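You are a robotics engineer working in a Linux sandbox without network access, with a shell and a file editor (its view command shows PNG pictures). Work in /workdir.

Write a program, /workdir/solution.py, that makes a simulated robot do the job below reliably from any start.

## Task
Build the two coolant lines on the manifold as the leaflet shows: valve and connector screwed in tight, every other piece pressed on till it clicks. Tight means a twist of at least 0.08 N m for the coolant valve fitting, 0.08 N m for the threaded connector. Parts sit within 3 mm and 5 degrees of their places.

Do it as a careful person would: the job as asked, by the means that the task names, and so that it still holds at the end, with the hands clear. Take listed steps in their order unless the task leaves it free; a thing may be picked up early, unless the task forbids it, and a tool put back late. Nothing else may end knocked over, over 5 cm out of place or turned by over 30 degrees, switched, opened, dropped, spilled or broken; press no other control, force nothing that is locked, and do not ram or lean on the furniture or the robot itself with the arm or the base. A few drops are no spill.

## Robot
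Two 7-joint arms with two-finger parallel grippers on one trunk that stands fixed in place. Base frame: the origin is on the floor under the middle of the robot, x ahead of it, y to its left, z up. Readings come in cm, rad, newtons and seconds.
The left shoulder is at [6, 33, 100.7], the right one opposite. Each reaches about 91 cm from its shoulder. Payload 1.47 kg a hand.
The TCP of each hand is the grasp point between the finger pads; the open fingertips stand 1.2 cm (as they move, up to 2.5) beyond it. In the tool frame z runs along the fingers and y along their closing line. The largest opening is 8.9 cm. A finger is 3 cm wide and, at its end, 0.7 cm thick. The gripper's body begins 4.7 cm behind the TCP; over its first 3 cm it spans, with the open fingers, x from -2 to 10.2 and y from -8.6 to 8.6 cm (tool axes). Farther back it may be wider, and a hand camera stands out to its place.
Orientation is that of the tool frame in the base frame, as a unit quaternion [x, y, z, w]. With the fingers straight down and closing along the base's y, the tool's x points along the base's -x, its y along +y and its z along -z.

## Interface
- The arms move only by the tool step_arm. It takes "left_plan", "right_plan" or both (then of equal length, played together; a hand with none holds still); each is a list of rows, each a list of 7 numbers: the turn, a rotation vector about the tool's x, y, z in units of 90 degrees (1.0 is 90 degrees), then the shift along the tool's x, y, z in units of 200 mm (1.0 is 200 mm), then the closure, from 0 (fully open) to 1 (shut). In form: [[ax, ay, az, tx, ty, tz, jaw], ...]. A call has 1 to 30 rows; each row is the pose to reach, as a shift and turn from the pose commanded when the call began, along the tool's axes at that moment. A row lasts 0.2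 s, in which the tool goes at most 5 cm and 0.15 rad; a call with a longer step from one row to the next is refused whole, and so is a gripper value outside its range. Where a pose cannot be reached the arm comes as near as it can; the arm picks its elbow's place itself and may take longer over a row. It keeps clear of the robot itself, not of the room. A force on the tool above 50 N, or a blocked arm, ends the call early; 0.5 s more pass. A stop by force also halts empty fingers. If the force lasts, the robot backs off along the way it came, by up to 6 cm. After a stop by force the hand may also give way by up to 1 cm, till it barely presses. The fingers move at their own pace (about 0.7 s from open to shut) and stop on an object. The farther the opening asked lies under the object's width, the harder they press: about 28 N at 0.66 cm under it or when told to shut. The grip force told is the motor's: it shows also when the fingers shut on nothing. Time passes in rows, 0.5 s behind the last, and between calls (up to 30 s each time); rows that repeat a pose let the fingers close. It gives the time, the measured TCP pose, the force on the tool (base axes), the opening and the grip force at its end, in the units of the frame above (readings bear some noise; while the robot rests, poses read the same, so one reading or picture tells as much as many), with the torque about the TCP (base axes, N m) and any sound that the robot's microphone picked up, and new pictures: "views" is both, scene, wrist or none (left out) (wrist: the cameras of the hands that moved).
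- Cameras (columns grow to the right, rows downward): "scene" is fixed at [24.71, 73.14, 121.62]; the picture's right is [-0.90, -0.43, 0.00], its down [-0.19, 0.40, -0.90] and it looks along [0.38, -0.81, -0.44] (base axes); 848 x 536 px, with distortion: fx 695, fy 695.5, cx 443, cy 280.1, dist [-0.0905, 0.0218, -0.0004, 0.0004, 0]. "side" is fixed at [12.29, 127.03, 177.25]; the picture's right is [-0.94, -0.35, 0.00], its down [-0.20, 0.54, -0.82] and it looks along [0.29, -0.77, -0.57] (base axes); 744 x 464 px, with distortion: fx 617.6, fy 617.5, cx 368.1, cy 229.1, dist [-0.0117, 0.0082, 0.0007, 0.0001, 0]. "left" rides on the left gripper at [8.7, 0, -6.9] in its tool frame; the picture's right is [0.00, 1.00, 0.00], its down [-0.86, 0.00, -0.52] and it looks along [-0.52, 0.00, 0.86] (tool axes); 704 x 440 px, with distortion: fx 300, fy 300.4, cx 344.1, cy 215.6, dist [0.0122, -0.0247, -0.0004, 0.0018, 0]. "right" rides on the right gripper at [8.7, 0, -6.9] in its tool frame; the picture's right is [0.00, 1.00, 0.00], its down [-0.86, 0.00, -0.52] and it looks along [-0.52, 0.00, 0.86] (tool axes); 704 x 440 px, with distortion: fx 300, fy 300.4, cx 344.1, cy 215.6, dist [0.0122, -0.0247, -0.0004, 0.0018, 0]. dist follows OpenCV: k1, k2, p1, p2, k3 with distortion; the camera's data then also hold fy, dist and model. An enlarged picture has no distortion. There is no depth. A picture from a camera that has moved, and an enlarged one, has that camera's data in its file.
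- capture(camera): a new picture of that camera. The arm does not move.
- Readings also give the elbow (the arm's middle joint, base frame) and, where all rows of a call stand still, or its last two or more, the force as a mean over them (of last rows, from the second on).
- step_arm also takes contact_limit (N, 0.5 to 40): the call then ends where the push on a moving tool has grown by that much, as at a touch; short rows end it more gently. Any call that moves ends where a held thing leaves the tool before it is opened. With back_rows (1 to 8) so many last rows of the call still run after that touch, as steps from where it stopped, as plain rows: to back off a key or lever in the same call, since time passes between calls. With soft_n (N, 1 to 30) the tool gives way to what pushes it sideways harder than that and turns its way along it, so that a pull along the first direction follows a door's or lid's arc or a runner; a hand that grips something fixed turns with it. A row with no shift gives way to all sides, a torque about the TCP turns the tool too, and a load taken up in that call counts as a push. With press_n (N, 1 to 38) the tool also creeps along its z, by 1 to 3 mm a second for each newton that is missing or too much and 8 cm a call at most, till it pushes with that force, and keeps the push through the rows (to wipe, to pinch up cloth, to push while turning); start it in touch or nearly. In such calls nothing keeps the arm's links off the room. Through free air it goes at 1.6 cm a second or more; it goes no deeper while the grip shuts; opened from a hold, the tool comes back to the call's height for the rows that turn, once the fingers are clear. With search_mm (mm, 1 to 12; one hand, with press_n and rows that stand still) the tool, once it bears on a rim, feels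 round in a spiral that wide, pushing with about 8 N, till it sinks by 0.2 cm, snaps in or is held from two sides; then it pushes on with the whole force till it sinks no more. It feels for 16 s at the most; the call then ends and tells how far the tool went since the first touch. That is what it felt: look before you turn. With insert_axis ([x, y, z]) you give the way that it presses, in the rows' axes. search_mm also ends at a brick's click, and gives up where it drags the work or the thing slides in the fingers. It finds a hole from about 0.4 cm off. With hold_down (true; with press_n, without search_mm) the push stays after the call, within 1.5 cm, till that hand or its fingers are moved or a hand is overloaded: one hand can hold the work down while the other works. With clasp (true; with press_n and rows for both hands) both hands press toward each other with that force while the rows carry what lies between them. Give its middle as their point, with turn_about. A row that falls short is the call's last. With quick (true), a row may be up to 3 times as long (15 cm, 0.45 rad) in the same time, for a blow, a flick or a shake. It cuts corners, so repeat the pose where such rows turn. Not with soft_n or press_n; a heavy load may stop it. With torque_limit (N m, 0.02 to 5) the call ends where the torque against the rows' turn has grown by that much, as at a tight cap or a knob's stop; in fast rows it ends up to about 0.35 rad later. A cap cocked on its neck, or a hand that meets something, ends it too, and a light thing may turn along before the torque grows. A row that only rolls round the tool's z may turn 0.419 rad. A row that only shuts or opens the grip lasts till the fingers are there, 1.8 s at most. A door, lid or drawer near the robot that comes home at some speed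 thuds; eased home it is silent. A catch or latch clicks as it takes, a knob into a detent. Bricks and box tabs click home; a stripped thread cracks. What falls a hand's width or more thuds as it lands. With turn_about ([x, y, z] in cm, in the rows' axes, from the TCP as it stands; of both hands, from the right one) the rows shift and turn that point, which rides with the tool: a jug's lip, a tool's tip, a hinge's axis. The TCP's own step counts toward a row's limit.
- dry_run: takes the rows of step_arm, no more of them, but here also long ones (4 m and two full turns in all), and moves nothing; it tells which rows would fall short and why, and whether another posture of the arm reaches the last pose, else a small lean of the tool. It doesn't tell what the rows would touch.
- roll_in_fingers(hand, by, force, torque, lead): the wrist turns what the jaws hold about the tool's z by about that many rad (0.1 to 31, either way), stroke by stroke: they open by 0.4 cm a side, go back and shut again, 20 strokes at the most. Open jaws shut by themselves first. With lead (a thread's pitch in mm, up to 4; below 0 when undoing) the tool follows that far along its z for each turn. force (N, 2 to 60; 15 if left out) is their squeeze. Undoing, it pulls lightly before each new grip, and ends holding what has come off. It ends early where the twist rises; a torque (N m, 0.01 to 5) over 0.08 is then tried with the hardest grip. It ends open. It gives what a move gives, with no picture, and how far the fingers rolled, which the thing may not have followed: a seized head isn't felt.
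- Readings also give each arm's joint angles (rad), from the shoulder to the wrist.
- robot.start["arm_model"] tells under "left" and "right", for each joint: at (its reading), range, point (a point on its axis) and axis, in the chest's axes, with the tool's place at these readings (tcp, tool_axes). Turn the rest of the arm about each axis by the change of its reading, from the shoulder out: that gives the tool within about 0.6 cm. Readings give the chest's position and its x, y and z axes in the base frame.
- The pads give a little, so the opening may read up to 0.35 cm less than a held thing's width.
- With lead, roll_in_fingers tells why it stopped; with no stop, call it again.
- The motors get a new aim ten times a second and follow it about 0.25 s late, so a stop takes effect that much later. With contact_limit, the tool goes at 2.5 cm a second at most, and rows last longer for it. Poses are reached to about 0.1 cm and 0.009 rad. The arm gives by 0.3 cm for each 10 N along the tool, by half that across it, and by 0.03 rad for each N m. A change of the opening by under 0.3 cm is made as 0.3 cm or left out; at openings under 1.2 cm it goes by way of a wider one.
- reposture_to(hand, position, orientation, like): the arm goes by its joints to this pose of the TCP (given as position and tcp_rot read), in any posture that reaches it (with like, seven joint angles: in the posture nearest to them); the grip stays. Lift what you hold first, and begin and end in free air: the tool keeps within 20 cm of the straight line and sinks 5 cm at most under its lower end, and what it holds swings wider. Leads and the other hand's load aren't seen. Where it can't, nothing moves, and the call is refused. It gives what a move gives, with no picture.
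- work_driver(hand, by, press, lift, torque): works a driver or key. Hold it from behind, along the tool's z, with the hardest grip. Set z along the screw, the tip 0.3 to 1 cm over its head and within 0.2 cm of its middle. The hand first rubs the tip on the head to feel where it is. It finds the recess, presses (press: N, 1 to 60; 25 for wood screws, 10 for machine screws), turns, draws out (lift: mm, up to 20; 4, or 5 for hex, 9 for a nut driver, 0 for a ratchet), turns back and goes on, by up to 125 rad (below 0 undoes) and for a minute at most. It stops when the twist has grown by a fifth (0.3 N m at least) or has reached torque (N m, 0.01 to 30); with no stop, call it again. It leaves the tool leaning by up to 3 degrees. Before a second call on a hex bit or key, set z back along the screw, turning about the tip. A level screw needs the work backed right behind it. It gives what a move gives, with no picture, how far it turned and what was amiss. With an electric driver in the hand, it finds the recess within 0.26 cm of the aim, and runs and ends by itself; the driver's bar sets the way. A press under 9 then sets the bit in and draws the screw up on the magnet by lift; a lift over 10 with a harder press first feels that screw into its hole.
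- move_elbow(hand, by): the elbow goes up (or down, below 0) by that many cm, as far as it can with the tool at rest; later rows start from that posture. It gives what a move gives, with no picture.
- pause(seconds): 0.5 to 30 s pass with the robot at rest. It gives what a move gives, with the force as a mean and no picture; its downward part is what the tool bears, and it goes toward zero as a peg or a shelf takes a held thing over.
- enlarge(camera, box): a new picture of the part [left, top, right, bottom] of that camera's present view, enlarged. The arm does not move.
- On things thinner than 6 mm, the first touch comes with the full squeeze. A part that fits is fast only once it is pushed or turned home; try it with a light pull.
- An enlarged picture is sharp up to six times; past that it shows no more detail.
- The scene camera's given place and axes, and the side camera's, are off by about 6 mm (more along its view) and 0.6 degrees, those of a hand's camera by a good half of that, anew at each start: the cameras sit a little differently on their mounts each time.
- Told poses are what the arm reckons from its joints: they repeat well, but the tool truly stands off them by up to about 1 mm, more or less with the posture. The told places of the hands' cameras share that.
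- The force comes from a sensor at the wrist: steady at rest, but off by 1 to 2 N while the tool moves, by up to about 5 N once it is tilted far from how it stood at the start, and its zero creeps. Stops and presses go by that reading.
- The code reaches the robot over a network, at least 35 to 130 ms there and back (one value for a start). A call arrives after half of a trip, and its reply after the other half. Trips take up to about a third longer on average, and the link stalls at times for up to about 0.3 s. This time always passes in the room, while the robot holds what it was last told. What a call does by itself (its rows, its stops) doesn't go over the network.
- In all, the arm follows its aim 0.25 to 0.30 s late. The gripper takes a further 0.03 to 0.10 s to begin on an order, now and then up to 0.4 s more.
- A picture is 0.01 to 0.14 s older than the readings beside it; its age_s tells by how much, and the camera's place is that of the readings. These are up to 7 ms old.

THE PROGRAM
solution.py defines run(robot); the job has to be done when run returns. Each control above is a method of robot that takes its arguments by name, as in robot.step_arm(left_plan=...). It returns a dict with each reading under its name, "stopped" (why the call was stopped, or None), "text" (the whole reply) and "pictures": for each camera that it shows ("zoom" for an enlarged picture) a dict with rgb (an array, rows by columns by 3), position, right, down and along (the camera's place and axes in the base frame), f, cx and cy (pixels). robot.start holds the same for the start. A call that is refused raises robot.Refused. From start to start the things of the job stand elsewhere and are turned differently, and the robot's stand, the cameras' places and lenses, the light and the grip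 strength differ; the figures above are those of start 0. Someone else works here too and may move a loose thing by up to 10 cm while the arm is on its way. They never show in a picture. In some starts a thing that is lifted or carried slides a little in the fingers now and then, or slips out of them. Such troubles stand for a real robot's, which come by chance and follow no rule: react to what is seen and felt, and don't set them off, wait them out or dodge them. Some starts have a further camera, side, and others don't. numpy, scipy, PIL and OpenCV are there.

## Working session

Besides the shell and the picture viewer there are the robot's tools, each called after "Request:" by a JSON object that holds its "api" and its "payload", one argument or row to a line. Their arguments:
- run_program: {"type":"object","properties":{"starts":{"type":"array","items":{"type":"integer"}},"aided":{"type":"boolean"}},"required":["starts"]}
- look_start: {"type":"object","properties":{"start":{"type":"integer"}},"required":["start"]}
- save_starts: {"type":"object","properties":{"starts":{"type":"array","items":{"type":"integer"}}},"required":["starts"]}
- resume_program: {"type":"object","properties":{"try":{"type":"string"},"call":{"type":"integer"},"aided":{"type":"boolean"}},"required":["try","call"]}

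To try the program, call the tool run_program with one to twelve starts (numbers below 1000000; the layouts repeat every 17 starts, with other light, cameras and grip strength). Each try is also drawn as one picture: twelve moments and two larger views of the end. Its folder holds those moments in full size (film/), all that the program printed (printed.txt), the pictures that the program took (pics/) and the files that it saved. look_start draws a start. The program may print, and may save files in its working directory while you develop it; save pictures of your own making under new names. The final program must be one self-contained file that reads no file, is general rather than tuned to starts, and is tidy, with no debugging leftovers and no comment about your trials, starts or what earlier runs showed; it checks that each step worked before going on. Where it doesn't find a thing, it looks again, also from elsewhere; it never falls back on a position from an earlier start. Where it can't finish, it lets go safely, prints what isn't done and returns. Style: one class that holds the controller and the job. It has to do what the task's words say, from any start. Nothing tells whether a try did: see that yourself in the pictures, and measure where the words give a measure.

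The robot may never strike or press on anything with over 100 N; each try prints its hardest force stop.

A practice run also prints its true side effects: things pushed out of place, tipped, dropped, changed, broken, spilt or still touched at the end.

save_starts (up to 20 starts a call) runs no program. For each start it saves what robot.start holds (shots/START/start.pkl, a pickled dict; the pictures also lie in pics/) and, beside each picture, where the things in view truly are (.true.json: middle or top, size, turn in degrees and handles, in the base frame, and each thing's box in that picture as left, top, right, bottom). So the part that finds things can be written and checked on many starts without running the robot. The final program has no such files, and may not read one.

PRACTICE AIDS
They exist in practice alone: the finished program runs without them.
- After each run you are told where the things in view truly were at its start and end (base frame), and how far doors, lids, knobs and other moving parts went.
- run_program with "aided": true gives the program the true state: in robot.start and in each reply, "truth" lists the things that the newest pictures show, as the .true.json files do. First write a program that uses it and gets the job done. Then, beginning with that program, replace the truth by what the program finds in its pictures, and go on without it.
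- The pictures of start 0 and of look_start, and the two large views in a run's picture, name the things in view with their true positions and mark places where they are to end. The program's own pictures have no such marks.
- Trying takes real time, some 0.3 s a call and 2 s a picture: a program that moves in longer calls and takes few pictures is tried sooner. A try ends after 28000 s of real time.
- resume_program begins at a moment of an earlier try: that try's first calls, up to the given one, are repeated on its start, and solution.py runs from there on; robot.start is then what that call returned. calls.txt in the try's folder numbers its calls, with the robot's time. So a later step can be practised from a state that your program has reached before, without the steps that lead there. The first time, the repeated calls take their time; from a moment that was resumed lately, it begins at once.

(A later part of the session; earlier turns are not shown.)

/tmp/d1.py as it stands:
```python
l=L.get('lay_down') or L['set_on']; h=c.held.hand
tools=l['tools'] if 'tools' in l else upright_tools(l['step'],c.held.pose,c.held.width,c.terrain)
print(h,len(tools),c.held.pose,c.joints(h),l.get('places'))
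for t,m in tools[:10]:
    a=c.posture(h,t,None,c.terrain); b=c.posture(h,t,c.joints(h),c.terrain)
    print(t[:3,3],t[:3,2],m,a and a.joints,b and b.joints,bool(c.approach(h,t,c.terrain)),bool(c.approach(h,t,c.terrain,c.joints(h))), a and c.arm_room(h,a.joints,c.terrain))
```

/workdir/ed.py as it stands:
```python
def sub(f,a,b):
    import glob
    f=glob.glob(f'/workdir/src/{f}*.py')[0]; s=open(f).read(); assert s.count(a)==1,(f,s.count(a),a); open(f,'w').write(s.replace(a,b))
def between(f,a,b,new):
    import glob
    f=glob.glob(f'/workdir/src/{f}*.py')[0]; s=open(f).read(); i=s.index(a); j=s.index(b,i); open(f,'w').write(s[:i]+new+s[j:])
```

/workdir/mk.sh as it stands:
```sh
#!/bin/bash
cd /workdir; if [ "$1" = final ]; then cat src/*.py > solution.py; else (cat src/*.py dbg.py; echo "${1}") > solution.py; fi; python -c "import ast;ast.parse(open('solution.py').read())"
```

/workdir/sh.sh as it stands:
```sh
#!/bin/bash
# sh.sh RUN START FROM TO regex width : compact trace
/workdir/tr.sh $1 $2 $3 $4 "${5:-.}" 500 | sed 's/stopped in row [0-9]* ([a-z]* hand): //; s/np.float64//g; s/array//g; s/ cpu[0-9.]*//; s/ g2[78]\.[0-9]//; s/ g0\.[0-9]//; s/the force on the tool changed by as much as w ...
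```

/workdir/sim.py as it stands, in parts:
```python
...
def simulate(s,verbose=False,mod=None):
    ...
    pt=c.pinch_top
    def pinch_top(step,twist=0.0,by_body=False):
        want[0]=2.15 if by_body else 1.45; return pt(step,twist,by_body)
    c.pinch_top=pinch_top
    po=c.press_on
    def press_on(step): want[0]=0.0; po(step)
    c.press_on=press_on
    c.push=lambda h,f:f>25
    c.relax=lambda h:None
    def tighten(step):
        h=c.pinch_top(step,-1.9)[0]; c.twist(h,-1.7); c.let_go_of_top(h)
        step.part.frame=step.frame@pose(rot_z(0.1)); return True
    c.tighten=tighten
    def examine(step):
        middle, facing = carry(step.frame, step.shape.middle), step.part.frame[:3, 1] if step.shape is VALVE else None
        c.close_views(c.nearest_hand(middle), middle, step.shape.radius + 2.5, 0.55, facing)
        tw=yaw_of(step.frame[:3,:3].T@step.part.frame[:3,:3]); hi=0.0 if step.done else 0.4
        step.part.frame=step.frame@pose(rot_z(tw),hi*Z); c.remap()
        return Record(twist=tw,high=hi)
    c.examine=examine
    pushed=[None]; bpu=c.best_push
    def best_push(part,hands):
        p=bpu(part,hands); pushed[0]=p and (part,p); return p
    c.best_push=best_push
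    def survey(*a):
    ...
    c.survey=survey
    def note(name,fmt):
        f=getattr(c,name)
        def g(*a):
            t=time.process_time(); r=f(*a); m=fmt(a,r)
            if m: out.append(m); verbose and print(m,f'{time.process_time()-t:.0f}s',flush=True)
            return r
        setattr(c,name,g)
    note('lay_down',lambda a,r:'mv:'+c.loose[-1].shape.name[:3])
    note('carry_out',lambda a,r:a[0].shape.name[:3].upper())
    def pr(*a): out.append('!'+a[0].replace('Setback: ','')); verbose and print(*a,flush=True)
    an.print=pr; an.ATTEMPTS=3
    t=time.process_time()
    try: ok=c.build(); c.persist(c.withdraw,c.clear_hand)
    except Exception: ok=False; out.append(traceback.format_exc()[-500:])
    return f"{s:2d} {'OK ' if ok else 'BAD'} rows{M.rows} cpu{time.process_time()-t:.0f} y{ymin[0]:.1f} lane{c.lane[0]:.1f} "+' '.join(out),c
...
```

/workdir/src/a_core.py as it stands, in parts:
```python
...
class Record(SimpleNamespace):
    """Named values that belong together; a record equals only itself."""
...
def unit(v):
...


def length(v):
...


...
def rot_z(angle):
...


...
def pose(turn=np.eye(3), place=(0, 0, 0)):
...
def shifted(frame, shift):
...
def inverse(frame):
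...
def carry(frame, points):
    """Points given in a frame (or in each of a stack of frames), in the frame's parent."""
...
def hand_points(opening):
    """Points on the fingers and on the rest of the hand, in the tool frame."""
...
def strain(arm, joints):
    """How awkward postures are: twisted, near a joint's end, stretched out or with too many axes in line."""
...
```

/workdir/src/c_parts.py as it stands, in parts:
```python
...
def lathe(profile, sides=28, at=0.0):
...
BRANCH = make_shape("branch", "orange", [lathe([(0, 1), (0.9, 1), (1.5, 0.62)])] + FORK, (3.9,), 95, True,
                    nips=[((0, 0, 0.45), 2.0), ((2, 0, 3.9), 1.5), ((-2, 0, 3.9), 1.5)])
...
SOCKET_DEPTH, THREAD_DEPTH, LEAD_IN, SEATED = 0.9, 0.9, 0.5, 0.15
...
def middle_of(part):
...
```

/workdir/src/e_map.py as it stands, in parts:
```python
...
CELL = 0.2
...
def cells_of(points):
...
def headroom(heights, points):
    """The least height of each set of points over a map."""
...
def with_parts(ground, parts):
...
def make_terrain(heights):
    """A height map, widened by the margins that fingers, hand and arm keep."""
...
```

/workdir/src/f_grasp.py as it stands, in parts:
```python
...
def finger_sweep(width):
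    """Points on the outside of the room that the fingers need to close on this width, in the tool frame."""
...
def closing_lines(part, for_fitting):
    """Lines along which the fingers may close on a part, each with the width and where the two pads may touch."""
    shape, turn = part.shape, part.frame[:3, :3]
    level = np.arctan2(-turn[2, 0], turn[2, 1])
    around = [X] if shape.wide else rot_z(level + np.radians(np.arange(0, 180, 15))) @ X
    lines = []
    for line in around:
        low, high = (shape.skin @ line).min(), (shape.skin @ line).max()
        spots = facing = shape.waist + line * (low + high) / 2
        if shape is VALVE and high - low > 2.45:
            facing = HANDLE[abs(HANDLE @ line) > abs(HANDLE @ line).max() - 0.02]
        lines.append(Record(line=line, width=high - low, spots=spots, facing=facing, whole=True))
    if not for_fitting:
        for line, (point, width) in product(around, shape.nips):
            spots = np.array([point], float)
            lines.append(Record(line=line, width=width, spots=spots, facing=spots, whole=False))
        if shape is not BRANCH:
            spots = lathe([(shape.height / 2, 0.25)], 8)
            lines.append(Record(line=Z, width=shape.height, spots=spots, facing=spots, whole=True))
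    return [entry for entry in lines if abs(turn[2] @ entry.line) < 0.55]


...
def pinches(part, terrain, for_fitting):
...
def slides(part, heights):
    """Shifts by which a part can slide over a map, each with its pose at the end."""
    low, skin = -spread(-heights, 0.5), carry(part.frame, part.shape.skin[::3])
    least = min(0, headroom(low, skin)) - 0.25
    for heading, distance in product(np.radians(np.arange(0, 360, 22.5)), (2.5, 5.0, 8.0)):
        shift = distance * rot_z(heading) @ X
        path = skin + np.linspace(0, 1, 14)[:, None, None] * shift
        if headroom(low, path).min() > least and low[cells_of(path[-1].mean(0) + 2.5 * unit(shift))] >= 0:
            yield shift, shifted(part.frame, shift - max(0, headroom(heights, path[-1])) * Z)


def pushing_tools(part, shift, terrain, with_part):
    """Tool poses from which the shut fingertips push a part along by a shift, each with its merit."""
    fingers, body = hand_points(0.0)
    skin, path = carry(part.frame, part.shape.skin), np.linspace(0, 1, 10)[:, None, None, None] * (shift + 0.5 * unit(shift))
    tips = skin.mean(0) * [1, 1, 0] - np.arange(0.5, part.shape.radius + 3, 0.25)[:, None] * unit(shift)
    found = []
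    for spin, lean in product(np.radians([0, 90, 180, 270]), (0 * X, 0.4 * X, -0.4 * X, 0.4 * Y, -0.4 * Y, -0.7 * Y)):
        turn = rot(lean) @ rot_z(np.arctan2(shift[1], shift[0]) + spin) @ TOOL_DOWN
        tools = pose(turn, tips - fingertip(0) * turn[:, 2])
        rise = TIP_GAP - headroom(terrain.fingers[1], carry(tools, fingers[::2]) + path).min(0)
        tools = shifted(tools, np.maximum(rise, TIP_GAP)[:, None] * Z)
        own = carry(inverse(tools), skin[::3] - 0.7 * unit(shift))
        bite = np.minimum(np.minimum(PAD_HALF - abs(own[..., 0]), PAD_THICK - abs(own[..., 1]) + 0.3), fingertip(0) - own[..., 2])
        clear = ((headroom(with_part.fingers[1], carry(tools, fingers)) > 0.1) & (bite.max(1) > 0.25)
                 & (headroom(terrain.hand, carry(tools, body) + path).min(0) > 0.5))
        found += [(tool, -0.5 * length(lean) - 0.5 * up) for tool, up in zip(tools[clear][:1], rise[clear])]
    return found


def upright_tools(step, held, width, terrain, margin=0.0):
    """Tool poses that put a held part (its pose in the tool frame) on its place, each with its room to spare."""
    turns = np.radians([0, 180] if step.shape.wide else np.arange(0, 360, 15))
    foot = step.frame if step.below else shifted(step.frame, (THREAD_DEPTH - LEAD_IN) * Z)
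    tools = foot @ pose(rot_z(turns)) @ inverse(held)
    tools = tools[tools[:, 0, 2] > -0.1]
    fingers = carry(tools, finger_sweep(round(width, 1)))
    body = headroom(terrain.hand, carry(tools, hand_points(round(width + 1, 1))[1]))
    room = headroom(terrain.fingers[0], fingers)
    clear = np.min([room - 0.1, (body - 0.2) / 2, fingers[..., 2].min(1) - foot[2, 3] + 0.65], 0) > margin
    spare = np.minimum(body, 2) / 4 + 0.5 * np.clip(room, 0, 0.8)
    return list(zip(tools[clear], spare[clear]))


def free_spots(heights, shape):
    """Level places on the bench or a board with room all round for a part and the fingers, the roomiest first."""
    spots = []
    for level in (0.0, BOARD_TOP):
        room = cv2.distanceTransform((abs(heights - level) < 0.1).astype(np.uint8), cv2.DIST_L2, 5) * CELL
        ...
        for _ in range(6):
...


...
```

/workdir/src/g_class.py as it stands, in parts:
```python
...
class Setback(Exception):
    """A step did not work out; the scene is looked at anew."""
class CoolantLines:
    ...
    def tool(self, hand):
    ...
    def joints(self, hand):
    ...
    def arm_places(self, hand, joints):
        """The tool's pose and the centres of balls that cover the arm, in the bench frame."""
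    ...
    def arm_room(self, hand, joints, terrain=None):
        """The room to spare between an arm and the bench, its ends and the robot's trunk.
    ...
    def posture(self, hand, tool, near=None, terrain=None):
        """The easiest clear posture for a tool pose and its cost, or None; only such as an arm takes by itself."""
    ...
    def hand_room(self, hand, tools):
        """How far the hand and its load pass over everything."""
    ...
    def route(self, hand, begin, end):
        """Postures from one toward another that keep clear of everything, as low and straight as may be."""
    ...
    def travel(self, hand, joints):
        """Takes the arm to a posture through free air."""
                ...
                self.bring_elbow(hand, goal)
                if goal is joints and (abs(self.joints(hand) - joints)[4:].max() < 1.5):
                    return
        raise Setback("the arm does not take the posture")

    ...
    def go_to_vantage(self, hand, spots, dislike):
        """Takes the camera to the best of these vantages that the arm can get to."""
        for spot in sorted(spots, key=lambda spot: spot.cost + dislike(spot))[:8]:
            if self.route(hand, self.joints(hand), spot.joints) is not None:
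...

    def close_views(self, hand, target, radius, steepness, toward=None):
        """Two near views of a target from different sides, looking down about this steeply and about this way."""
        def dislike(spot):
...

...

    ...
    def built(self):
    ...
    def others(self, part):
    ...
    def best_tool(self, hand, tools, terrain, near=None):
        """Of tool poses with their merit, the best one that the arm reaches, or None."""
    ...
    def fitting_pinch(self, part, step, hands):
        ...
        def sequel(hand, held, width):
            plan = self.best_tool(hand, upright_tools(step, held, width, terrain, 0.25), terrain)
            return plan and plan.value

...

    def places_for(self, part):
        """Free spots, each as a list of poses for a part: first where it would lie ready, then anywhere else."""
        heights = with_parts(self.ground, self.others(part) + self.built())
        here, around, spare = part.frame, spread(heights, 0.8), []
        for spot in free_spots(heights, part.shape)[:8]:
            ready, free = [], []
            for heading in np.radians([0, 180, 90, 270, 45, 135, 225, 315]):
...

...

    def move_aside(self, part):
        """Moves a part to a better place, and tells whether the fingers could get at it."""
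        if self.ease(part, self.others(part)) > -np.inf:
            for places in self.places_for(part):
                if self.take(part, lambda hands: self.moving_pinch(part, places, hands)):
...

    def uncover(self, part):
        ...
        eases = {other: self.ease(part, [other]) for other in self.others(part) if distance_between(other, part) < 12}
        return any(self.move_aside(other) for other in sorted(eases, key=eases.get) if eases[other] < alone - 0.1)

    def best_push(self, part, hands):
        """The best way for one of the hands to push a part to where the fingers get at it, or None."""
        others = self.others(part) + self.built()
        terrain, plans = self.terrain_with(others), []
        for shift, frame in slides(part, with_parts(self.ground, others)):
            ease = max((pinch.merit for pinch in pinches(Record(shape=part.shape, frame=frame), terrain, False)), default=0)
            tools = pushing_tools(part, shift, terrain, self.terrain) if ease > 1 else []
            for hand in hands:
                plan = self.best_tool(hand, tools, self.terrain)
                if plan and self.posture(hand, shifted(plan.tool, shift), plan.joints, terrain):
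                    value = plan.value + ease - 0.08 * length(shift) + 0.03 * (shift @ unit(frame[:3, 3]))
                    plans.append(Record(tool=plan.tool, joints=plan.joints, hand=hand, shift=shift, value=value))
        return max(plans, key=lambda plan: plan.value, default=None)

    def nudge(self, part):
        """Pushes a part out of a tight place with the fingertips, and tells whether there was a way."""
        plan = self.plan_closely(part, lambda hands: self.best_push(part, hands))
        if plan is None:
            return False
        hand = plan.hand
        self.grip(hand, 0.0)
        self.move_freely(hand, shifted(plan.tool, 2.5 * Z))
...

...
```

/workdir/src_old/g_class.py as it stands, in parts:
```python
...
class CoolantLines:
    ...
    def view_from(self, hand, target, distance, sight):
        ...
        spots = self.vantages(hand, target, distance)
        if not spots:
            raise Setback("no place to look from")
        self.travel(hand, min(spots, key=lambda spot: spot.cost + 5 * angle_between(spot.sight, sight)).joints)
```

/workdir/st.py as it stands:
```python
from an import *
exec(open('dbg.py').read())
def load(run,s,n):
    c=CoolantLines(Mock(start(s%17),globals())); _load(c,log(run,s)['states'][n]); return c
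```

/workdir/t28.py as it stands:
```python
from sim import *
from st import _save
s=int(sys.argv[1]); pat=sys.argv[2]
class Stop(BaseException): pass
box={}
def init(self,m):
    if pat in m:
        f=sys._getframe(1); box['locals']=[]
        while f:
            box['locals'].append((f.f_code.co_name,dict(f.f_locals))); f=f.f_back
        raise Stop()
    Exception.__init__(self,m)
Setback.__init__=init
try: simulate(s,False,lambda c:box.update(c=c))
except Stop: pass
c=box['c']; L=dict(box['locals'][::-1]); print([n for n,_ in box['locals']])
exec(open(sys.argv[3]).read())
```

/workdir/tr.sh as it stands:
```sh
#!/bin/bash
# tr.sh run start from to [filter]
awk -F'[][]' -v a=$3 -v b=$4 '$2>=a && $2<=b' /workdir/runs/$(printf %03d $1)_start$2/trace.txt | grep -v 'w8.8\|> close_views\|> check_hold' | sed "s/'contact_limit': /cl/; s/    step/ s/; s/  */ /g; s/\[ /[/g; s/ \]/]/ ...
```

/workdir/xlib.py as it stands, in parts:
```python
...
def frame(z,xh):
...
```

```bash
cd /workdir && python - <<'EOF'
from ed import *
sub('g',"""                if goal is joints and (abs(self.joints(hand) - joints)[4:].max() < 1.5):
                    return
""","""                taken, meant = strain(self.arms[hand], np.array([self.joints(hand), joints]))
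                if goal is joints and (abs(self.joints(hand) - joints)[4:].max() < 1.5 or taken < meant + 1):
                    return
""")
sub('f','''def pushing_tools(''','''def room_around(part, heights):
    """How far, on the whole, a lying part is from steps in a map."""
    skin = carry(part.frame, part.shape.skin)
    level = abs(heights - heights[cells_of(skin.mean(0))]) < 0.3
    return np.minimum(cv2.distanceTransform(level.astype(np.uint8), cv2.DIST_L2, 5)[cells_of(skin)] * CELL, 3).mean()


def pushing_tools(''')
sub('f','"""Shifts by which a part can slide over a map, each with its pose at the end."""','"""Shifts by which a part can slide over a map, each with the part as it would then lie."""')
sub('f',"yield shift, shifted(part.frame, shift - max(0, headroom(heights, path[-1])) * Z)","yield shift, Record(shape=part.shape, frame=shifted(part.frame, shift - max(0, headroom(heights, path[-1])) * Z))")
between('g','''    def best_push(''','''    def nudge(''','''    def best_push(self, part, hands):
        """The best way for one of the hands to push a part to where it has more room, or None."""
        heights = with_parts(self.ground, self.others(part) + self.built())
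        terrain, plans = make_terrain(heights), []

        def worth(placed):
            ease = max((pinch.merit for pinch in pinches(placed, terrain, False)), default=0)
            return ease + room_around(placed, heights) + 0.05 * min(length(placed.frame[:2, 3]), 14)

        least = worth(part) + 0.3
        for shift, placed in slides(part, heights):
            gain = worth(placed) - least
            tools = pushing_tools(part, shift, terrain, self.terrain) if gain > 0 else []
            for hand in hands:
                plan = self.best_tool(hand, tools, self.terrain)
                if plan and self.posture(hand, shifted(plan.tool, shift), plan.joints, terrain):
                    plans.append(Record(tool=plan.tool, joints=plan.joints, hand=hand, shift=shift,
                                        value=plan.value + gain - 0.08 * length(shift)))
        return max(plans, key=lambda plan: plan.value, default=None)

''')
s=open('sim.py').read()
s=s.replace("note('lay_down',lambda a,r:'mv:'+c.loose[-1].shape.name[:3])","note('lay_down',lambda a,r:'mv:'+c.loose[-1].shape.name[:3]+(str(middle_of(c.loose[-1]).round()) if verbose else ''))\n    if verbose:\n        for nm in('move_aside','uncover','nudge'): note(nm,lambda a,r,nm=nm:f'  {nm} {a[0].shape.name} {middle_of(a[0]).round()} {r}')")
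s=s.replace("""    c.relax=lambda h:None
""","""    c.relax=lambda h:None
    gl=c.glide
    def glide(h,goal,stride=1.5,swing=0.12,**o):
        if o.get('contact_limit')==3 and not c.held and c.opening[h]>0:
            low=headroom(c.ground,carry(goal,hand_points(round(c.opening[h],1))[0]))
            if low<0: gl(h,shifted(goal,-low*Z),stride,swing); return 'touch'
        return gl(h,goal,stride,swing,**o)
    c.glide=glide
""")
open('sim.py','w').write(s)
EOF
export OMP_NUM_THREADS=1 OPENBLAS_NUM_THREADS=1; (timeout 60 python sim.py 5 > /tmp/a.txt 2>&1 &  timeout 100 python sim.py 8 > /tmp/b.txt 2>&1; wait); head -30 /tmp/a.txt; tail -1 /tmp/b.txt | cut -c1-900
```

```text
mv:bra[-0. 22.  2.] 0s
  move_aside branch [-0. 22.  2.] True 5s
mv:val[11. 11.  1.] 0s
  move_aside valve [11. 11.  1.] True 5s
  move_aside round nozzle [  2. -13.   1.] False 0s
mv:lon[ 14. -20.   1.] 0s
  move_aside long hose [ 14. -20.   1.] True 11s
  uncover round nozzle [  2. -13.   1.] True 11s
mv:rou[ -0. -23.   2.] 0s
  move_aside round nozzle [ -0. -23.   2.] True 4s
  move_aside connector [  5. -31.   1.] False 0s
mv:rou[ -0. -23.   2.] 0s
  move_aside round nozzle [ -0. -23.   2.] True 4s
  uncover connector [  5. -31.   1.] True 4s
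  move_aside connector [  5. -31.   1.] False 0s
mv:rou[ -0. -23.   2.] 0s
  move_aside round nozzle [ -0. -23.   2.] True 3s
  uncover connector [  5. -31.   1.] True 4s
  move_aside connector [  5. -31.   1.] False 0s
mv:rou[ -0. -23.   2.] 0s
  move_aside round nozzle [ -0. -23.   2.] True 4s
  uncover connector [  5. -31.   1.] True 4s
  move_aside connector [  5. -31.   1.] False 0s
mv:rou[ -0. -23.   2.] 0s
  move_aside round nozzle [ -0. -23.   2.] True 4s
  uncover connector [  5. -31.   1.] True 5s
  move_aside connector [  5. -31.   1.] False 0s
mv:rou[ -0. -23.   2.] 0s
  move_aside round nozzle [ -0. -23.   2.] True 4s
  uncover connector [  5. -31.   1.] True 4s
 8 BAD rows2327 cpu37 y-32.2 lane-40.2 mv:val[ -4. -20.   1.]   move_aside valve [ -4. -20.   1.] True mv:rou[ 9. 13.  1.]   move_aside round nozzle [ 9. 13.  1.] True mv:fla[  9. -20.   2.]   move_aside flat nozzle [  9. -20.   2.] True   move_aside round nozzle [ 18. -16.   1.] False   uncover round nozzle [ 18. -16.   1.] False push:rou[0. 5.]   nudge round nozzle [ 18. -11.   1.] True   move_aside round nozzle [ 18. -11.   1.] False   uncover round nozzle [ 18. -11.   1.] False   nudge round nozzle [ 18. -11.   1.] False VAL CON SHO BRA ROU   move_aside round nozzle [ 18. -11.   1.] False   uncover round nozzle [ 18. -11.   1.] False   nudge round nozzle [ 18. -11.   1.] False !the fingers cannot get at the round nozzle.   move_aside round nozzle [ 18. -11.   1.] False   uncover round nozzle [ 18. -11.   1.] False   nudge round nozzle [ 18. -11.   1.] False !the fingers cannot get at
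```

```bash
cd /workdir && python - <<'EOF'
from ed import *
sub('f',"""        if shape is not BRANCH:
            spots = lathe([(shape.height / 2, 0.25)], 8)
            lines.append(Record(line=Z, width=shape.height, spots=spots, facing=spots, whole=True))
""","""        if shape is not BRANCH:
            spots = lathe([(shape.height / 2, 0.25)], 8)
            line = unit(turn[:, 2] * [1, 1, 0]) @ turn if abs(turn[2, 2]) < 0.35 else Z
            lines.append(Record(line=line, width=np.ptp(shape.skin @ line), spots=spots, facing=spots, whole=True))
""")
sub('g','''    def places_for(self, part):
        """Free spots, each as a list of poses for a part: first where it would lie ready, then anywhere else."""
''','''    def places_for(self, part, clear_of):
        """Free spots, each as a list of poses for a part: first where it would lie ready, then anywhere else."""
''')
sub('g',"""        for spot in free_spots(heights, part.shape)[:8]:
""","""        spots = [spot for spot in free_spots(heights, part.shape) if not clear_of or length(spot - middle_of(clear_of)) > 12]
        for spot in spots[:8]:
""")
sub('g','''    def move_aside(self, part):''','''    def move_aside(self, part, clear_of=None):''')
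sub('g',"self.places_for(part):","self.places_for(part, clear_of):")
sub('g',"any(self.move_aside(other) for other in sorted(eases","any(self.move_aside(other, part) for other in sorted(eases")
EOF
export OMP_NUM_THREADS=1 OPENBLAS_NUM_THREADS=1; time timeout 575 python sim.py '[5,8,9,15,0,1,3,11,13,14,16,6]'
```

```text
 5 OK  rows3255 cpu58 y-38.3 lane-40.2 mv:bra mv:val mv:rou push:con[8. 0.] mv:con VAL CON SHO BRA ROU ROU LON !the flat nozzle is not held in a way that fits. mv:fla FLA
 8 OK  rows3381 cpu53 y-37.6 lane-40.2 mv:val mv:rou mv:fla push:rou[0. 5.] push:rou[0. 2.] mv:rou VAL CON SHO BRA ROU ROU LON FLA
 9 BAD rows2598 cpu59 y-38.9 lane-40.2 mv:fla mv:rou mv:rou mv:con mv:bra VAL CON SHO BRA ROU ROU LON !no place to look from. !no place to look from. !no place to look from.
15 OK  rows3682 cpu71 y-41.1 lane-40.2 mv:bra mv:val mv:rou mv:rou mv:fla mv:lon VAL CON SHO BRA ROU mv:rou ROU LON FLA
 0 OK  rows2892 cpu46 y-41.1 lane-40.2 mv:bra mv:rou mv:con VAL CON SHO BRA ROU ROU LON FLA
 1 OK  rows3195 cpu61 y-41.6 lane-41.2 mv:bra mv:fla mv:rou mv:rou mv:sho VAL CON SHO BRA ROU ROU LON FLA
 3 OK  rows2942 cpu37 y-32.8 lane-40.2 mv:val mv:con VAL CON SHO BRA ROU ROU LON FLA
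11 OK  rows3451 cpu51 y-36.2 lane-40.2 mv:fla mv:val mv:rou mv:rou mv:con VAL CON SHO BRA ROU ROU LON FLA
13 OK  rows3147 cpu52 y-36.8 lane-40.2 mv:bra mv:rou mv:rou mv:val mv:con VAL CON SHO BRA ROU ROU LON FLA
14 OK  rows3299 cpu64 y-41.1 lane-40.2 mv:bra mv:fla mv:rou mv:rou mv:con VAL CON SHO BRA ROU ROU LON FLA
16 OK  rows3302 cpu48 y-39.8 lane-40.2 mv:bra mv:fla mv:rou mv:con mv:rou mv:sho VAL CON SHO BRA ROU ROU LON FLA
 6 OK  rows3153 cpu52 y-37.8 lane-40.2 push:bra[ 1. -2.] mv:bra mv:fla mv:rou mv:rou VAL CON SHO mv:bra BRA ROU ROU LON FLA
real	5m53.134s
user	10m55.057s
sys	0m1.537s
```

```bash
cd /workdir && cat > /tmp/d4.py <<'EOF'
l=L['go_to_vantage']; h=l['hand']; print(L['close_views']['target'],len(l['spots']),c.joints(h),c.tool(h)[:3,3],c.hand_room(h,c.tool(h)),c.arm_room(h,c.joints(h)))
for sp in sorted(l['spots'],key=lambda s:s.cost+l['dislike'](s))[:12]:
    print(sp.joints,c.arm_places(h,sp.joints)[0][:3,3],c.route(h,c.joints(h),sp.joints) is not None)
EOF
cat >> /tmp/d1.py <<'EOF'
if 'step' in l:
    st=l['step']; T=st.frame@pose(rot_z(np.radians([0,180])))@inverse(c.held.pose); f=carry(T,finger_sweep(round(c.held.width,1)))
    print(T[:,0,2],headroom(c.terrain.fingers[0],f),headroom(c.terrain.hand,carry(T,hand_points(round(c.held.width+1,1))[1])),f[...,2].min(1)-st.frame[2,3])
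EOF
export OMP_NUM_THREADS=1 OPENBLAS_NUM_THREADS=1; python t28.py 9 'no place to look' /tmp/d4.py > /tmp/a.txt 2>&1 & python t28.py 5 'not held' /tmp/d1.py > /tmp/b.txt 2>&1; wait; cat /tmp/a.txt /tmp/b.txt
```

```text
['go_to_vantage', 'close_views', 'plan_closely', 'take', '<genexpr>', 'fetch', 'carry_out', 'g', '<lambda>', 'persist', '<genexpr>', 'build', 'simulate', '<module>']
[ -0.8   -20.6     1.744] 69 [-0.074  0.366  0.447  2.894  0.518 -1.196  1.464] [-7.247  3.49  14.291] 9.079895991503275 2.386693535523655
[-0.453 -0.061  0.055  2.664  0.007  0.538  1.9  ] [ -1.191 -16.032   8.225] False
[-0.428 -0.089  0.037  2.696  0.006  0.534  1.7  ] [ -2.119 -16.209   8.225] False
[-0.212 -0.05  -0.193  2.652 -0.019  0.539  2.   ] [ -0.8   -16.015   8.225] False
[-0.362 -0.147 -0.036  2.759 -0.01   0.53   1.3  ] [ -3.754 -17.093   8.225] False
[-0.696 -0.041  0.291  2.64   0.023  0.541  2.05 ] [ -0.409 -16.032   8.225] False
[-0.414 -0.159  0.014  2.772  0.004  0.529  1.2  ] [ -4.042 -17.358   8.225] False
[-0.455 -0.171  0.053  2.784  0.018  0.529  1.1  ] [ -4.307 -17.646   8.225] False
[-0.389 -0.198 -0.035  2.81  -0.014  0.529  0.9  ] [ -4.837 -18.428   8.225] False
[-0.426 -0.239 -0.049  2.848 -0.023  0.532  0.45 ] [ -5.368 -20.209   8.225] False
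[-0.445 -0.244 -0.041  2.853 -0.019  0.532  0.35 ] [ -5.385 -20.6     8.225] False
[-0.464 -0.248 -0.034  2.857 -0.017  0.532  0.25 ] [ -5.368 -20.991   8.225] False
[-0.526 -0.252 -0.     2.861 -0.     0.533  0.   ] [ -5.191 -21.919   8.225] False
['set_on', 'carry_out', 'g', '<lambda>', 'persist', '<genexpr>', 'build', 'simulate', '<module>']
right 0 [[-0.    -0.426 -0.905  4.265]
 [ 1.    -0.    -0.    -0.   ]
 [ 0.    -0.905  0.426  0.531]
 [ 0.     0.     0.     1.   ]] [ 0.556  1.14  -0.612  0.951  0.653  1.032  2.774] None
[-0.905  0.905] [12.008 12.859] [ 1.398 -1.602] [1.608 1.608]
```

```bash
cd /workdir && python - <<'EOF'
from ed import *
between('f','''def upright_tools(''','''def free_spots(''','''def upright_tools(step, held, width, terrain, in_advance=False):
    """Tool poses that put a held part (its pose in the tool frame) on its place, each with its room to spare.

    A plan made in advance needs wider margins, as the part never sits in the fingers quite as planned.
    """
    turns = np.radians([0, 180] if step.shape.wide else np.arange(0, 360, 15))
    foot = step.frame if step.below else shifted(step.frame, (THREAD_DEPTH - LEAD_IN) * Z)
    tools = foot @ pose(rot_z(turns)) @ inverse(held)
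    tools = tools[tools[:, 0, 2] > (-0.1 if in_advance else -0.3)]
    fingers, body = carry(tools, finger_sweep(round(width, 1))), carry(tools, hand_points(round(width + 1, 1))[1])
    finger_room, body_room = headroom(terrain.fingers[0], fingers), headroom(terrain.hand, body)
    least = np.minimum(finger_room, fingers[..., 2].min(1) - foot[2, 3] + 0.75)
    if in_advance:
        clear = (least > 0.35) & (body_room > 0.7)
    else:
        clear = (least > 0.1) & (headroom(terrain.fingers[3], body) > 0.2)
    spare = np.clip(body_room, -1, 2) / 4 + 0.5 * np.clip(finger_room, 0, 0.8)
    return list(zip(tools[clear], spare[clear]))


''')
sub('g',"upright_tools(step, held, width, terrain, 0.25)","upright_tools(step, held, width, terrain, True)")
between('g','''        for spot in sorted(spots, key=lambda spot: spot.cost + dislike(spot))[:8]:''','''    def close_views(''','''        if not spots:
            raise Setback("no place to look from")
        spots = sorted(spots, key=lambda spot: spot.cost + dislike(spot))[:6]
        spot = next((spot for spot in spots if self.route(hand, self.joints(hand), spot.joints) is not None), spots[0])
        self.travel(hand, spot.joints)
        return spot

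''')
EOF
export OMP_NUM_THREADS=1 OPENBLAS_NUM_THREADS=1; time timeout 575 python sim.py '[5,9]'; ./mk.sh 'TRIES=3'
```

```text
 5 OK  rows3183 cpu56 y-38.3 lane-40.2 mv:bra mv:val mv:rou push:con[8. 0.] mv:con VAL CON SHO BRA ROU ROU LON FLA
 9 OK  rows2859 cpu50 y-36.1 lane-40.2 mv:fla mv:rou mv:rou mv:con mv:bra VAL CON SHO BRA ROU ROU LON FLA
real	0m57.570s
user	1m46.561s
sys	0m0.923s
```

Request:
{"api": "run_program", "payload": {
  "starts": [3,2]
}}

```text
start 3: the program ran to its end; ended at 1464 s after 705 calls; force stops 0; side effects: none; picture: runs/045_start3/film.png
truly, at the start (base frame, cm): coolant valve fitting middle [73.9, 11.1, 72.9], turned -41.0 degrees; threaded connector middle [69.7, -14.0, 73.0], turned 147.0 degrees; short hose piece middle [53.5, 13.8, 73.0], turned 158.0 degrees; two-way branch middle [54.1, -20.4, 72.9], turned 113.0 degrees; round nozzle middle [74.5, -10.4, 72.8], turned -81.0 degrees; round nozzle middle [71.8, -22.2, 72.8], turned 173.0 degrees; long hose piece middle [63.1, -35.0, 74.0], turned 167.0 degrees; flat nozzle middle [68.7, -8.8, 72.8], turned 119.0 degrees; knurled chuck nut middle [58.2, 26.7, 74.3], turned -90.0 degrees; hose board middle [64.2, 12.3, 73.0], turned -100.0 degrees; depth stop middle [64.8, 26.7, 74.5], turned -90.0 degrees; chuck parts board middle [64.0, 26.7, 73.2], turned -90.0 degrees; long steel blank middle [70.6, 26.7, 77.2], turned -90.0 degrees; hose board middle [61.3, -33.7, 73.0], turned -102.0 degrees
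truly, at the end (base frame, cm): coolant valve fitting middle [61.5, -6.2, 77.4], turned -89.0 degrees; threaded connector middle [62.0, -13.4, 76.5], turned 89.0 degrees; short hose piece middle [62.0, -13.4, 79.6], turned 31.0 degrees; two-way branch middle [62.0, -13.4, 83.1], turned 91.0 degrees; round nozzle middle [61.9, -15.4, 86.1], turned 161.0 degrees; round nozzle middle [61.9, -11.4, 86.0], turned -178.0 degrees; long hose piece middle [62.0, -6.2, 83.1], turned -170.0 degrees; flat nozzle middle [62.0, -6.2, 87.9], turned 88.0 degrees; knurled chuck nut middle [58.2, 26.7, 74.3], turned -90.0 degrees; spares box middle [62.0, -47.8, 74.2], turned 4.0 degrees; hose board middle [61.3, -33.7, 73.0], turned -102.0 degrees; depth stop middle [64.8, 26.7, 74.5], turned -90.0 degrees; spares box middle [63.0, -56.8, 74.2], turned -3.0 degrees; chuck parts board middle [64.0, 26.7, 73.2], turned -90.0 degrees; long steel blank middle [70.6, 26.7, 77.2], turned -90.0 degrees; collet board middle [64.0, 58.7, 72.9], turned -90.0 degrees
[705] Both coolant lines are built.
calls 705 clock 1464 cpu 87

start 2: the program ran to its end; ended at 1806 s after 902 calls; force stops 0; side effects: none; picture: runs/045_start2/film.png
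truly, at the start (base frame, cm): coolant valve fitting middle [74.0, 21.5, 72.9], turned -178.0 degrees; threaded connector middle [56.1, -3.8, 73.0], turned -156.0 degrees; short hose piece middle [62.5, -9.6, 73.0], turned -134.0 degrees; two-way branch middle [67.1, 5.6, 73.2], turned -179.0 degrees; round nozzle middle [50.4, -7.4, 72.8], turned -168.0 degrees; round nozzle middle [60.7, -21.9, 73.8], turned 33.0 degrees; long hose piece middle [74.2, -14.6, 73.0], turned -159.0 degrees; flat nozzle middle [71.9, -7.4, 72.8], turned 49.0 degrees; knurled chuck nut middle [58.2, 36.7, 74.3], turned -90.0 degrees; hose board middle [62.0, 22.7, 73.0], turned -90.0 degrees; depth stop middle [64.8, 36.7, 74.5], turned -90.0 degrees; chuck parts board middle [64.0, 36.7, 73.2], turned -90.0 degrees; long steel blank middle [70.6, 36.7, 77.2], turned -90.0 degrees; hose board middle [60.0, -20.5, 73.0], turned -93.0 degrees
truly, at the end (base frame, cm): coolant valve fitting middle [61.5, 3.8, 77.4], turned -90.0 degrees; threaded connector middle [62.0, -3.4, 76.5], turned 101.0 degrees; short hose piece middle [62.0, -3.4, 79.6], turned 121.0 degrees; two-way branch middle [62.0, -3.4, 83.1], turned 87.0 degrees; round nozzle middle [62.1, -1.4, 86.0], turned -154.0 degrees; round nozzle middle [61.7, -5.4, 86.0], turned -159.0 degrees; long hose piece middle [62.0, 3.8, 83.1], turned 134.0 degrees; flat nozzle middle [61.5, 3.9, 87.8], turned 151.0 degrees; knurled chuck nut middle [58.2, 36.7, 74.3], turned -90.0 degrees; hose board middle [60.0, -20.5, 73.0], turned -93.0 degrees; spares box middle [62.0, -37.8, 74.2], turned 4.0 degrees; depth stop middle [64.8, 36.7, 74.5], turned -90.0 degrees; chuck parts board middle [64.0, 36.7, 73.2], turned -90.0 degrees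; long steel blank middle [70.6, 36.7, 77.2], turned -90.0 degrees; spares box middle [63.0, -46.8, 74.2], turned -3.0 degrees; hose board middle [62.0, 22.7, 73.0], turned -90.0 degrees
[791] Setback: the flat nozzle does not stand in its place.
[837] Setback: the flat nozzle is not to be found.
[899] Setback: the flat nozzle is not to be found.
[902] Not done: flat nozzle
calls 902 clock 1806 cpu 124
```

```bash
cd /workdir && ./sh.sh 45 2 700 795 . 210 | grep -v 'elbow\| go ' | tail -62; python an.py 45 2 | tr ' ' '\n' | tail -14 | tr '\n' ' '
```

```text
[702] s r {cl8} p[-1.29 4.94 13.33] F[0.2 2. -0.4] Tz-0.22 w2.01 aim-p[-0.04 -0.02 -0.02] n2 q[0.77 1.06 0.33 1.14 -1.44 1.65 -0.91]
[703] < check_hold axis[-0.94 -0. -0.34] x[-0. 1. 0.01] foot[2.77 0. 2.99]
[704] s r {cl8} p[-1.27 4.92 12.63] F[0.2 1.9 -0.2] Tz-0.22 w2.01 aim-p[-0.06 0. -0.02] n3 q[0.77 1.07 0.33 1.13 -1.44 1.65 -0.9]
[705] s r {cl8} p[-1.37 4.91 12.13] F[0.3 2. -0.3] Tz-0.23 w2.01 aim-p[0.04 0.01 -0.02] n4 q[0.78 1.09 0.32 1.13 -1.44 1.65 -0.9]
[706] s r {cl4} p[-1.36 4.91 11.03] F[-0.2 2.1 0.3] Tz-0.17 w2.01 TOUCH aim-p[0. 0. 0.] n17 q[0.78 1.1 0.32 1.14 -1.45 1.63 -0.88]
[707] s r p[-1.36 4.92 11.02] F[-2.6 0.8 6.3] Tz-0.24 w2.01 aim-p[0. -0.01 -0.39] n5 q[0.78 1.1 0.32 1.13 -1.45 1.63 -0.88]
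[708] s r p[-1.36 4.93 11.] F[-4.5 -0.61 12.] Tz-0.32 w2.01 aim-p[0. -0.03 -0.77] n6 q[0.78 1.11 0.31 1.12 -1.45 1.64 -0.88]
[709] s r p[-1.36 4.94 10.98] F[-6.6 -1.61 16.4] Tz-0.33 w2.01 aim-p[0. -0.06 -1.08] n5 q[0.79 1.11 0.31 1.12 -1.45 1.64 -0.88]
[710] s r p[-1.36 4.94 10.98] F[-7.3 -1.91 17.6] Tz-0.35 w2.01 aim-p[0. -0.09 -1.2] n3 q[0.79 1.11 0.31 1.11 -1.45 1.64 -0.88]
[711] s r p[-1.36 4.94 10.98] F[-8.4 -1.81 19.2] Tz-0.35 w2.01 aim-p[0. -0.12 -1.32] n3 q[0.79 1.11 0.31 1.11 -1.45 1.64 -0.88]
[712] s r p[-1.39 4.93 11.01] F[-0.5 1.9 0.6] Tz-0.19 w2.01 aim-p[0.03 0.01 -0.03] n5 q[0.79 1.11 0.31 1.12 -1.44 1.64 -0.88]
[713] s r p[-1.39 4.93 11.] F[-0. 2. 0.1] Tz-0.21 w2.87 aim-p[0. 0. 0.01] n2 q[0.79 1.11 0.31 1.12 -1.44 1.64 -0.88]
[714] s r {cl8} p[-1.34 4.95 18.9] F[-0.2 1.7 -0.2] Tz-0.17 w2.87 aim-p[-0.05 -0.02 0.04] n7 q[0.78 0.96 0.31 1.17 -1.41 1.67 -0.97]
[714] > examine long hose
[723] < examine long hose {'score': 0.799, 'aside': 0.039, 'high': 0.211, 'tilt': 0.004, 'twist': 2.41}
[723] > press_on long hose
[726] s r p[-0.02 3.6 20.37] F[0.3 1.1 0.] Tz0.0 w0.0 g23.0 aim-p[0.02 -0. -0.02] n2 q[0.43 0.8 0.28 1.03 -0.21 1.34 0.15]
[727] s r {cl8} p[0.03 3.59 18.06] F[-0.1 1.4 0.6] Tz0.01 w0.0 g23.0 aim-p[-0.03 0.01 0.09] n3 q[0.42 0.81 0.28 1.08 -0.21 1.28 0.15]
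[728] s r {cl3} p[0.04 3.62 17.55] F[-0.2 1. 1.3] Tz0.0 w0.0 g22.2 TOUCH aim-p[0. 0. 0.] n12 q[0.42 0.81 0.28 1.09 -0.21 1.27 0.15]
[729] s r p[0.06 3.64 17.54] F[-0.3 1. 5.7] Tz0.0 w0.0 g21.6 aim-p[-0.02 -0.02 -0.39] n5 q[0.42 0.81 0.28 1.1 -0.21 1.26 0.15]
[730] s r p[0.14 3.66 17.52] F[-0.6 0.6 9.7] Tz0.0 w0.0 g22.0 aim-p[-0.12 -0.06 -0.77] n6 q[0.42 0.81 0.28 1.1 -0.21 1.25 0.15]
[731] s r p[0.09 3.64 17.51] F[-0.8 0.3 14.3] Tz0.0 w0.0 g22.5 aim-p[-0.17 -0.08 -1.16] n6 q[0.42 0.8 0.28 1.12 -0.21 1.24 0.15]
[732] s r p[0.14 3.69 17.5] F[-0.6 0.4 18.2] Tz0.0 w0.0 g21.7 aim-p[-0.27 -0.15 -1.55] n6 q[0.42 0.8 0.28 1.12 -0.21 1.23 0.15]
[733] s r p[0.08 3.66 17.43] F[-1.8 -1.4 22.3] Tz0.01 w0.0 g21.9 heard: snap heard: snap aim-p[-0.31 -0.19 -1.88] n6 q[0.41 0.79 0.28 1.13 -0.21 1.23 0.16]
[734] s r p[0.07 3.65 17.44] F[0.3 1.2 0.9] Tz0.0 w0.0 g21.4 aim-p[0.01 0.01 -0.01] n6 q[0.42 0.79 0.28 1.14 -0.21 1.22 0.16]
[735] s r p[-0.06 3.65 18.84] F[0.1 1.2 0.3] Tz-0.01 w0.0 g22.6 aim-p[0.06 -0.05 0.01] n2 q[0.42 0.8 0.28 1.08 -0.2 1.29 0.15]
[736] s r {cl8} p[-0.13 3.69 19.76] F[0.4 1.2 0.2] Tz0.0 w0.0 g22.6 aim-p[0.07 -0.04 0.08] n2 q[0.42 0.79 0.28 1.06 -0.2 1.31 0.15]
[736] > examine long hose
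[745] < examine long hose {'score': 0.804, 'aside': 0.068, 'high': 0.071, 'tilt': 0.003, 'twist': 2.349}
[745] > carry_out flat nozzle
[745] > take flat nozzle
[745] fitting_pinch left merit1.64 val2.21 w3.44 d0.31 z[-0. -0. -1.] axis[0.97 -0. 0.26] foot[-2.82 0. 1.32]
[754] fitting_pinch left merit1.55 val2.33 w3.44 d0.28 z[-0. -0.01 -1.] axis[0.97 -0. 0.25] foot[-2.82 0. 1.39]
[757] s l p[1.34 22.09 9.22] F[-0.4 -0.2 -0.4] Tz0.0 w4.65 aim-p[-0.11 0.02 -0.11] n2 q[-0.07 0.57 0.29 1.74 -0.2 0.85 0.29]
[758] s l {cl8} p[1.39 22.08 5.91] F[-0.5 -0. -0.3] Tz0.0 w4.65 aim-p[-0.16 0.05 -0.1] n4 q[-0.06 0.63 0.28 1.75 -0.22 0.78 0.3]
[759] s l {cl8} p[1.15 22.21 5.81] F[-0.3 -0.2 -0.6] Tz0.0 w4.65 aim-p[0.08 -0.08 -0.] n2 q[-0.07 0.63 0.28 1.75 -0.21 0.78 0.3]
[760] s l {cl8} p[1.31 22.05 4.09] F[-0.3 -0.3 -0.3] Tz0.0 w4.65 aim-p[-0.08 0.07 0.02] n5 q[-0.04 0.67 0.26 1.75 -0.24 0.75 0.32]
[761] s l {cl3} p[1.17 22.09 3.35] F[-1. -0.3 1.6] Tz0.02 w4.69 aim-p[0.06 0.02 -0.09] n15 q[-0.05 0.68 0.26 1.75 -0.24 0.74 0.31]
[762] s l p[1.27 22.15 3.53] F[0.3 1.4 3.9] Tz0.0 w3.04 aim-p[-0.04 -0.04 -0.27] n2 q[-0.07 0.68 0.29 1.75 -0.26 0.74 0.33]
[763] s l {cl8} p[1.23 22.19 5.06] F[-0.7 -0.2 -0.4] Tz0.0 w3.04 aim-p[0.04 -0.03 -0.03] n5 q[-0.08 0.65 0.3 1.75 -0.24 0.77 0.31]
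[764] s l {cl8} p[1.25 22.16 8.55] F[-0.2 -0.2 -0.6] Tz0.0 w3.04 aim-p[-0.02 0.03 0.01] n4 q[-0.09 0.59 0.31 1.74 -0.22 0.84 0.3]
[765] < check_hold axis[0.97 -0. 0.25] x[0. -1. 0.] foot[-2.87 0. 1.31]
[765] > set_on flat nozzle
[771] s l {cl8} p[-1.96 3.59 18.9] F[-1.1 0.6 0.8] Tz-0.09 w3.04 aim-p[-0.02 0.01 0.06] n2 q[1.34 1.29 -0.67 1.89 1.12 -1.23 0.24]
[772] < check_hold axis[0.97 -0. 0.25] x[0. -1. 0.] foot[-2.87 0. 1.31]
[773] s l {cl8} p[-1.97 3.59 18.34] F[-0.4 0.5 0.6] Tz-0.07 w3.04 aim-p[-0.01 0.01 -0.08] n3 q[1.33 1.31 -0.66 1.87 1.13 -1.23 0.24]
[774] s l {cl8} p[-1.96 3.59 17.69] F[-0.9 0.4 0.9] Tz-0.05 w3.04 aim-p[-0.02 0.01 0.07] n4 q[1.33 1.32 -0.65 1.85 1.14 -1.24 0.24]
[775] s l {cl4} p[-2.07 3.68 17.19] F[-0.9 0.5 0.5] Tz-0.05 w2.9 TOUCH aim-p[0. 0. 0.] n16 q[1.33 1.33 -0.65 1.85 1.15 -1.24 0.24]
[776] s l {'press_n': 8, 'search_mm': 4} p[-1.82 3.57 16.62] F[-2. 1.1 7.9] Tz-0.05 w1.85 the left tool went since the first touch: [0.23, -0.08, -0.32] aim-p[0. 0. 0.] n3 q[1.29 1.35 -0.65 1.87 1.05 -1.29 0.31
[777] s l p[-1.83 3.57 16.62] F[-2. 1.1 8.1] Tz-0.06 w1.85 aim-p[0.01 0. -0.] n2 q[1.29 1.35 -0.65 1.87 1.05 -1.29 0.31]
[778] s l p[-1.85 3.59 16.63] F[-0. 0.2 3.4] Tz-0.08 w1.85 aim-p[-0.03 0.01 0.35] n3 q[1.3 1.34 -0.65 1.87 1.04 -1.29 0.31]
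[779] s l p[-1.86 3.6 16.61] F[-1.2 0.4 9.3] Tz-0.08 w1.85 aim-p[0.01 -0.01 -0.38] n6 q[1.29 1.35 -0.65 1.87 1.05 -1.29 0.31]
[780] s l p[-1.84 3.59 16.59] F[-2. 0.4 13.6] Tz-0.06 w1.85 aim-p[0. -0.01 -0.76] n6 q[1.29 1.36 -0.65 1.85 1.05 -1.3 0.31]
[781] s l p[-1.78 3.59 16.48] F[-2.6 0.49 16.4] Tz-0.08 w1.85 heard: snap heard: snap aim-p[-0.07 -0.01 -0.97] n5 q[1.29 1.36 -0.65 1.85 1.06 -1.3 0.31]
[782] s l p[-1.81 3.62 16.47] F[-0.6 -0.6 4.2] Tz-0.05 w1.85 aim-p[0.03 -0.03 0.01] n4 q[1.29 1.36 -0.65 1.85 1.06 -1.3 0.32]
[783] s l p[-1.8 3.61 16.48] F[-0.7 0.1 1.5] Tz-0.08 w1.85 aim-p[0.04 -0.07 0.16] n2 q[1.29 1.36 -0.65 1.85 1.06 -1.3 0.32]
[784] s l p[-1.8 3.61 16.49] F[-0.8 0.6 0.9] Tz-0.06 w2.67 aim-p[0. 0. -0.01] n2 q[1.29 1.36 -0.65 1.86 1.05 -1.3 0.31]
[785] s l {cl8} p[-1.86 3.59 21.04] F[-0.6 0.6 0.7] Tz-0.08 w2.67 aim-p[0.06 0.02 -0.02] n5 q[1.33 1.23 -0.69 1.96 0.99 -1.27 0.3]
[785] > examine flat nozzle
[791] !! Setback: the flat nozzle does not stand in its place.
[791] > recover 
[792] > survey 
144:c865:survey 145:c866:survey 146:c871:survey 147:c872:survey 148:c876:survey 149:c877:survey 150:c885:survey 151:c886:survey 152:c889:survey 153:c890:survey 154:c893:survey 155:c894:survey 156:c898:survey 157:c899:survey 
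```

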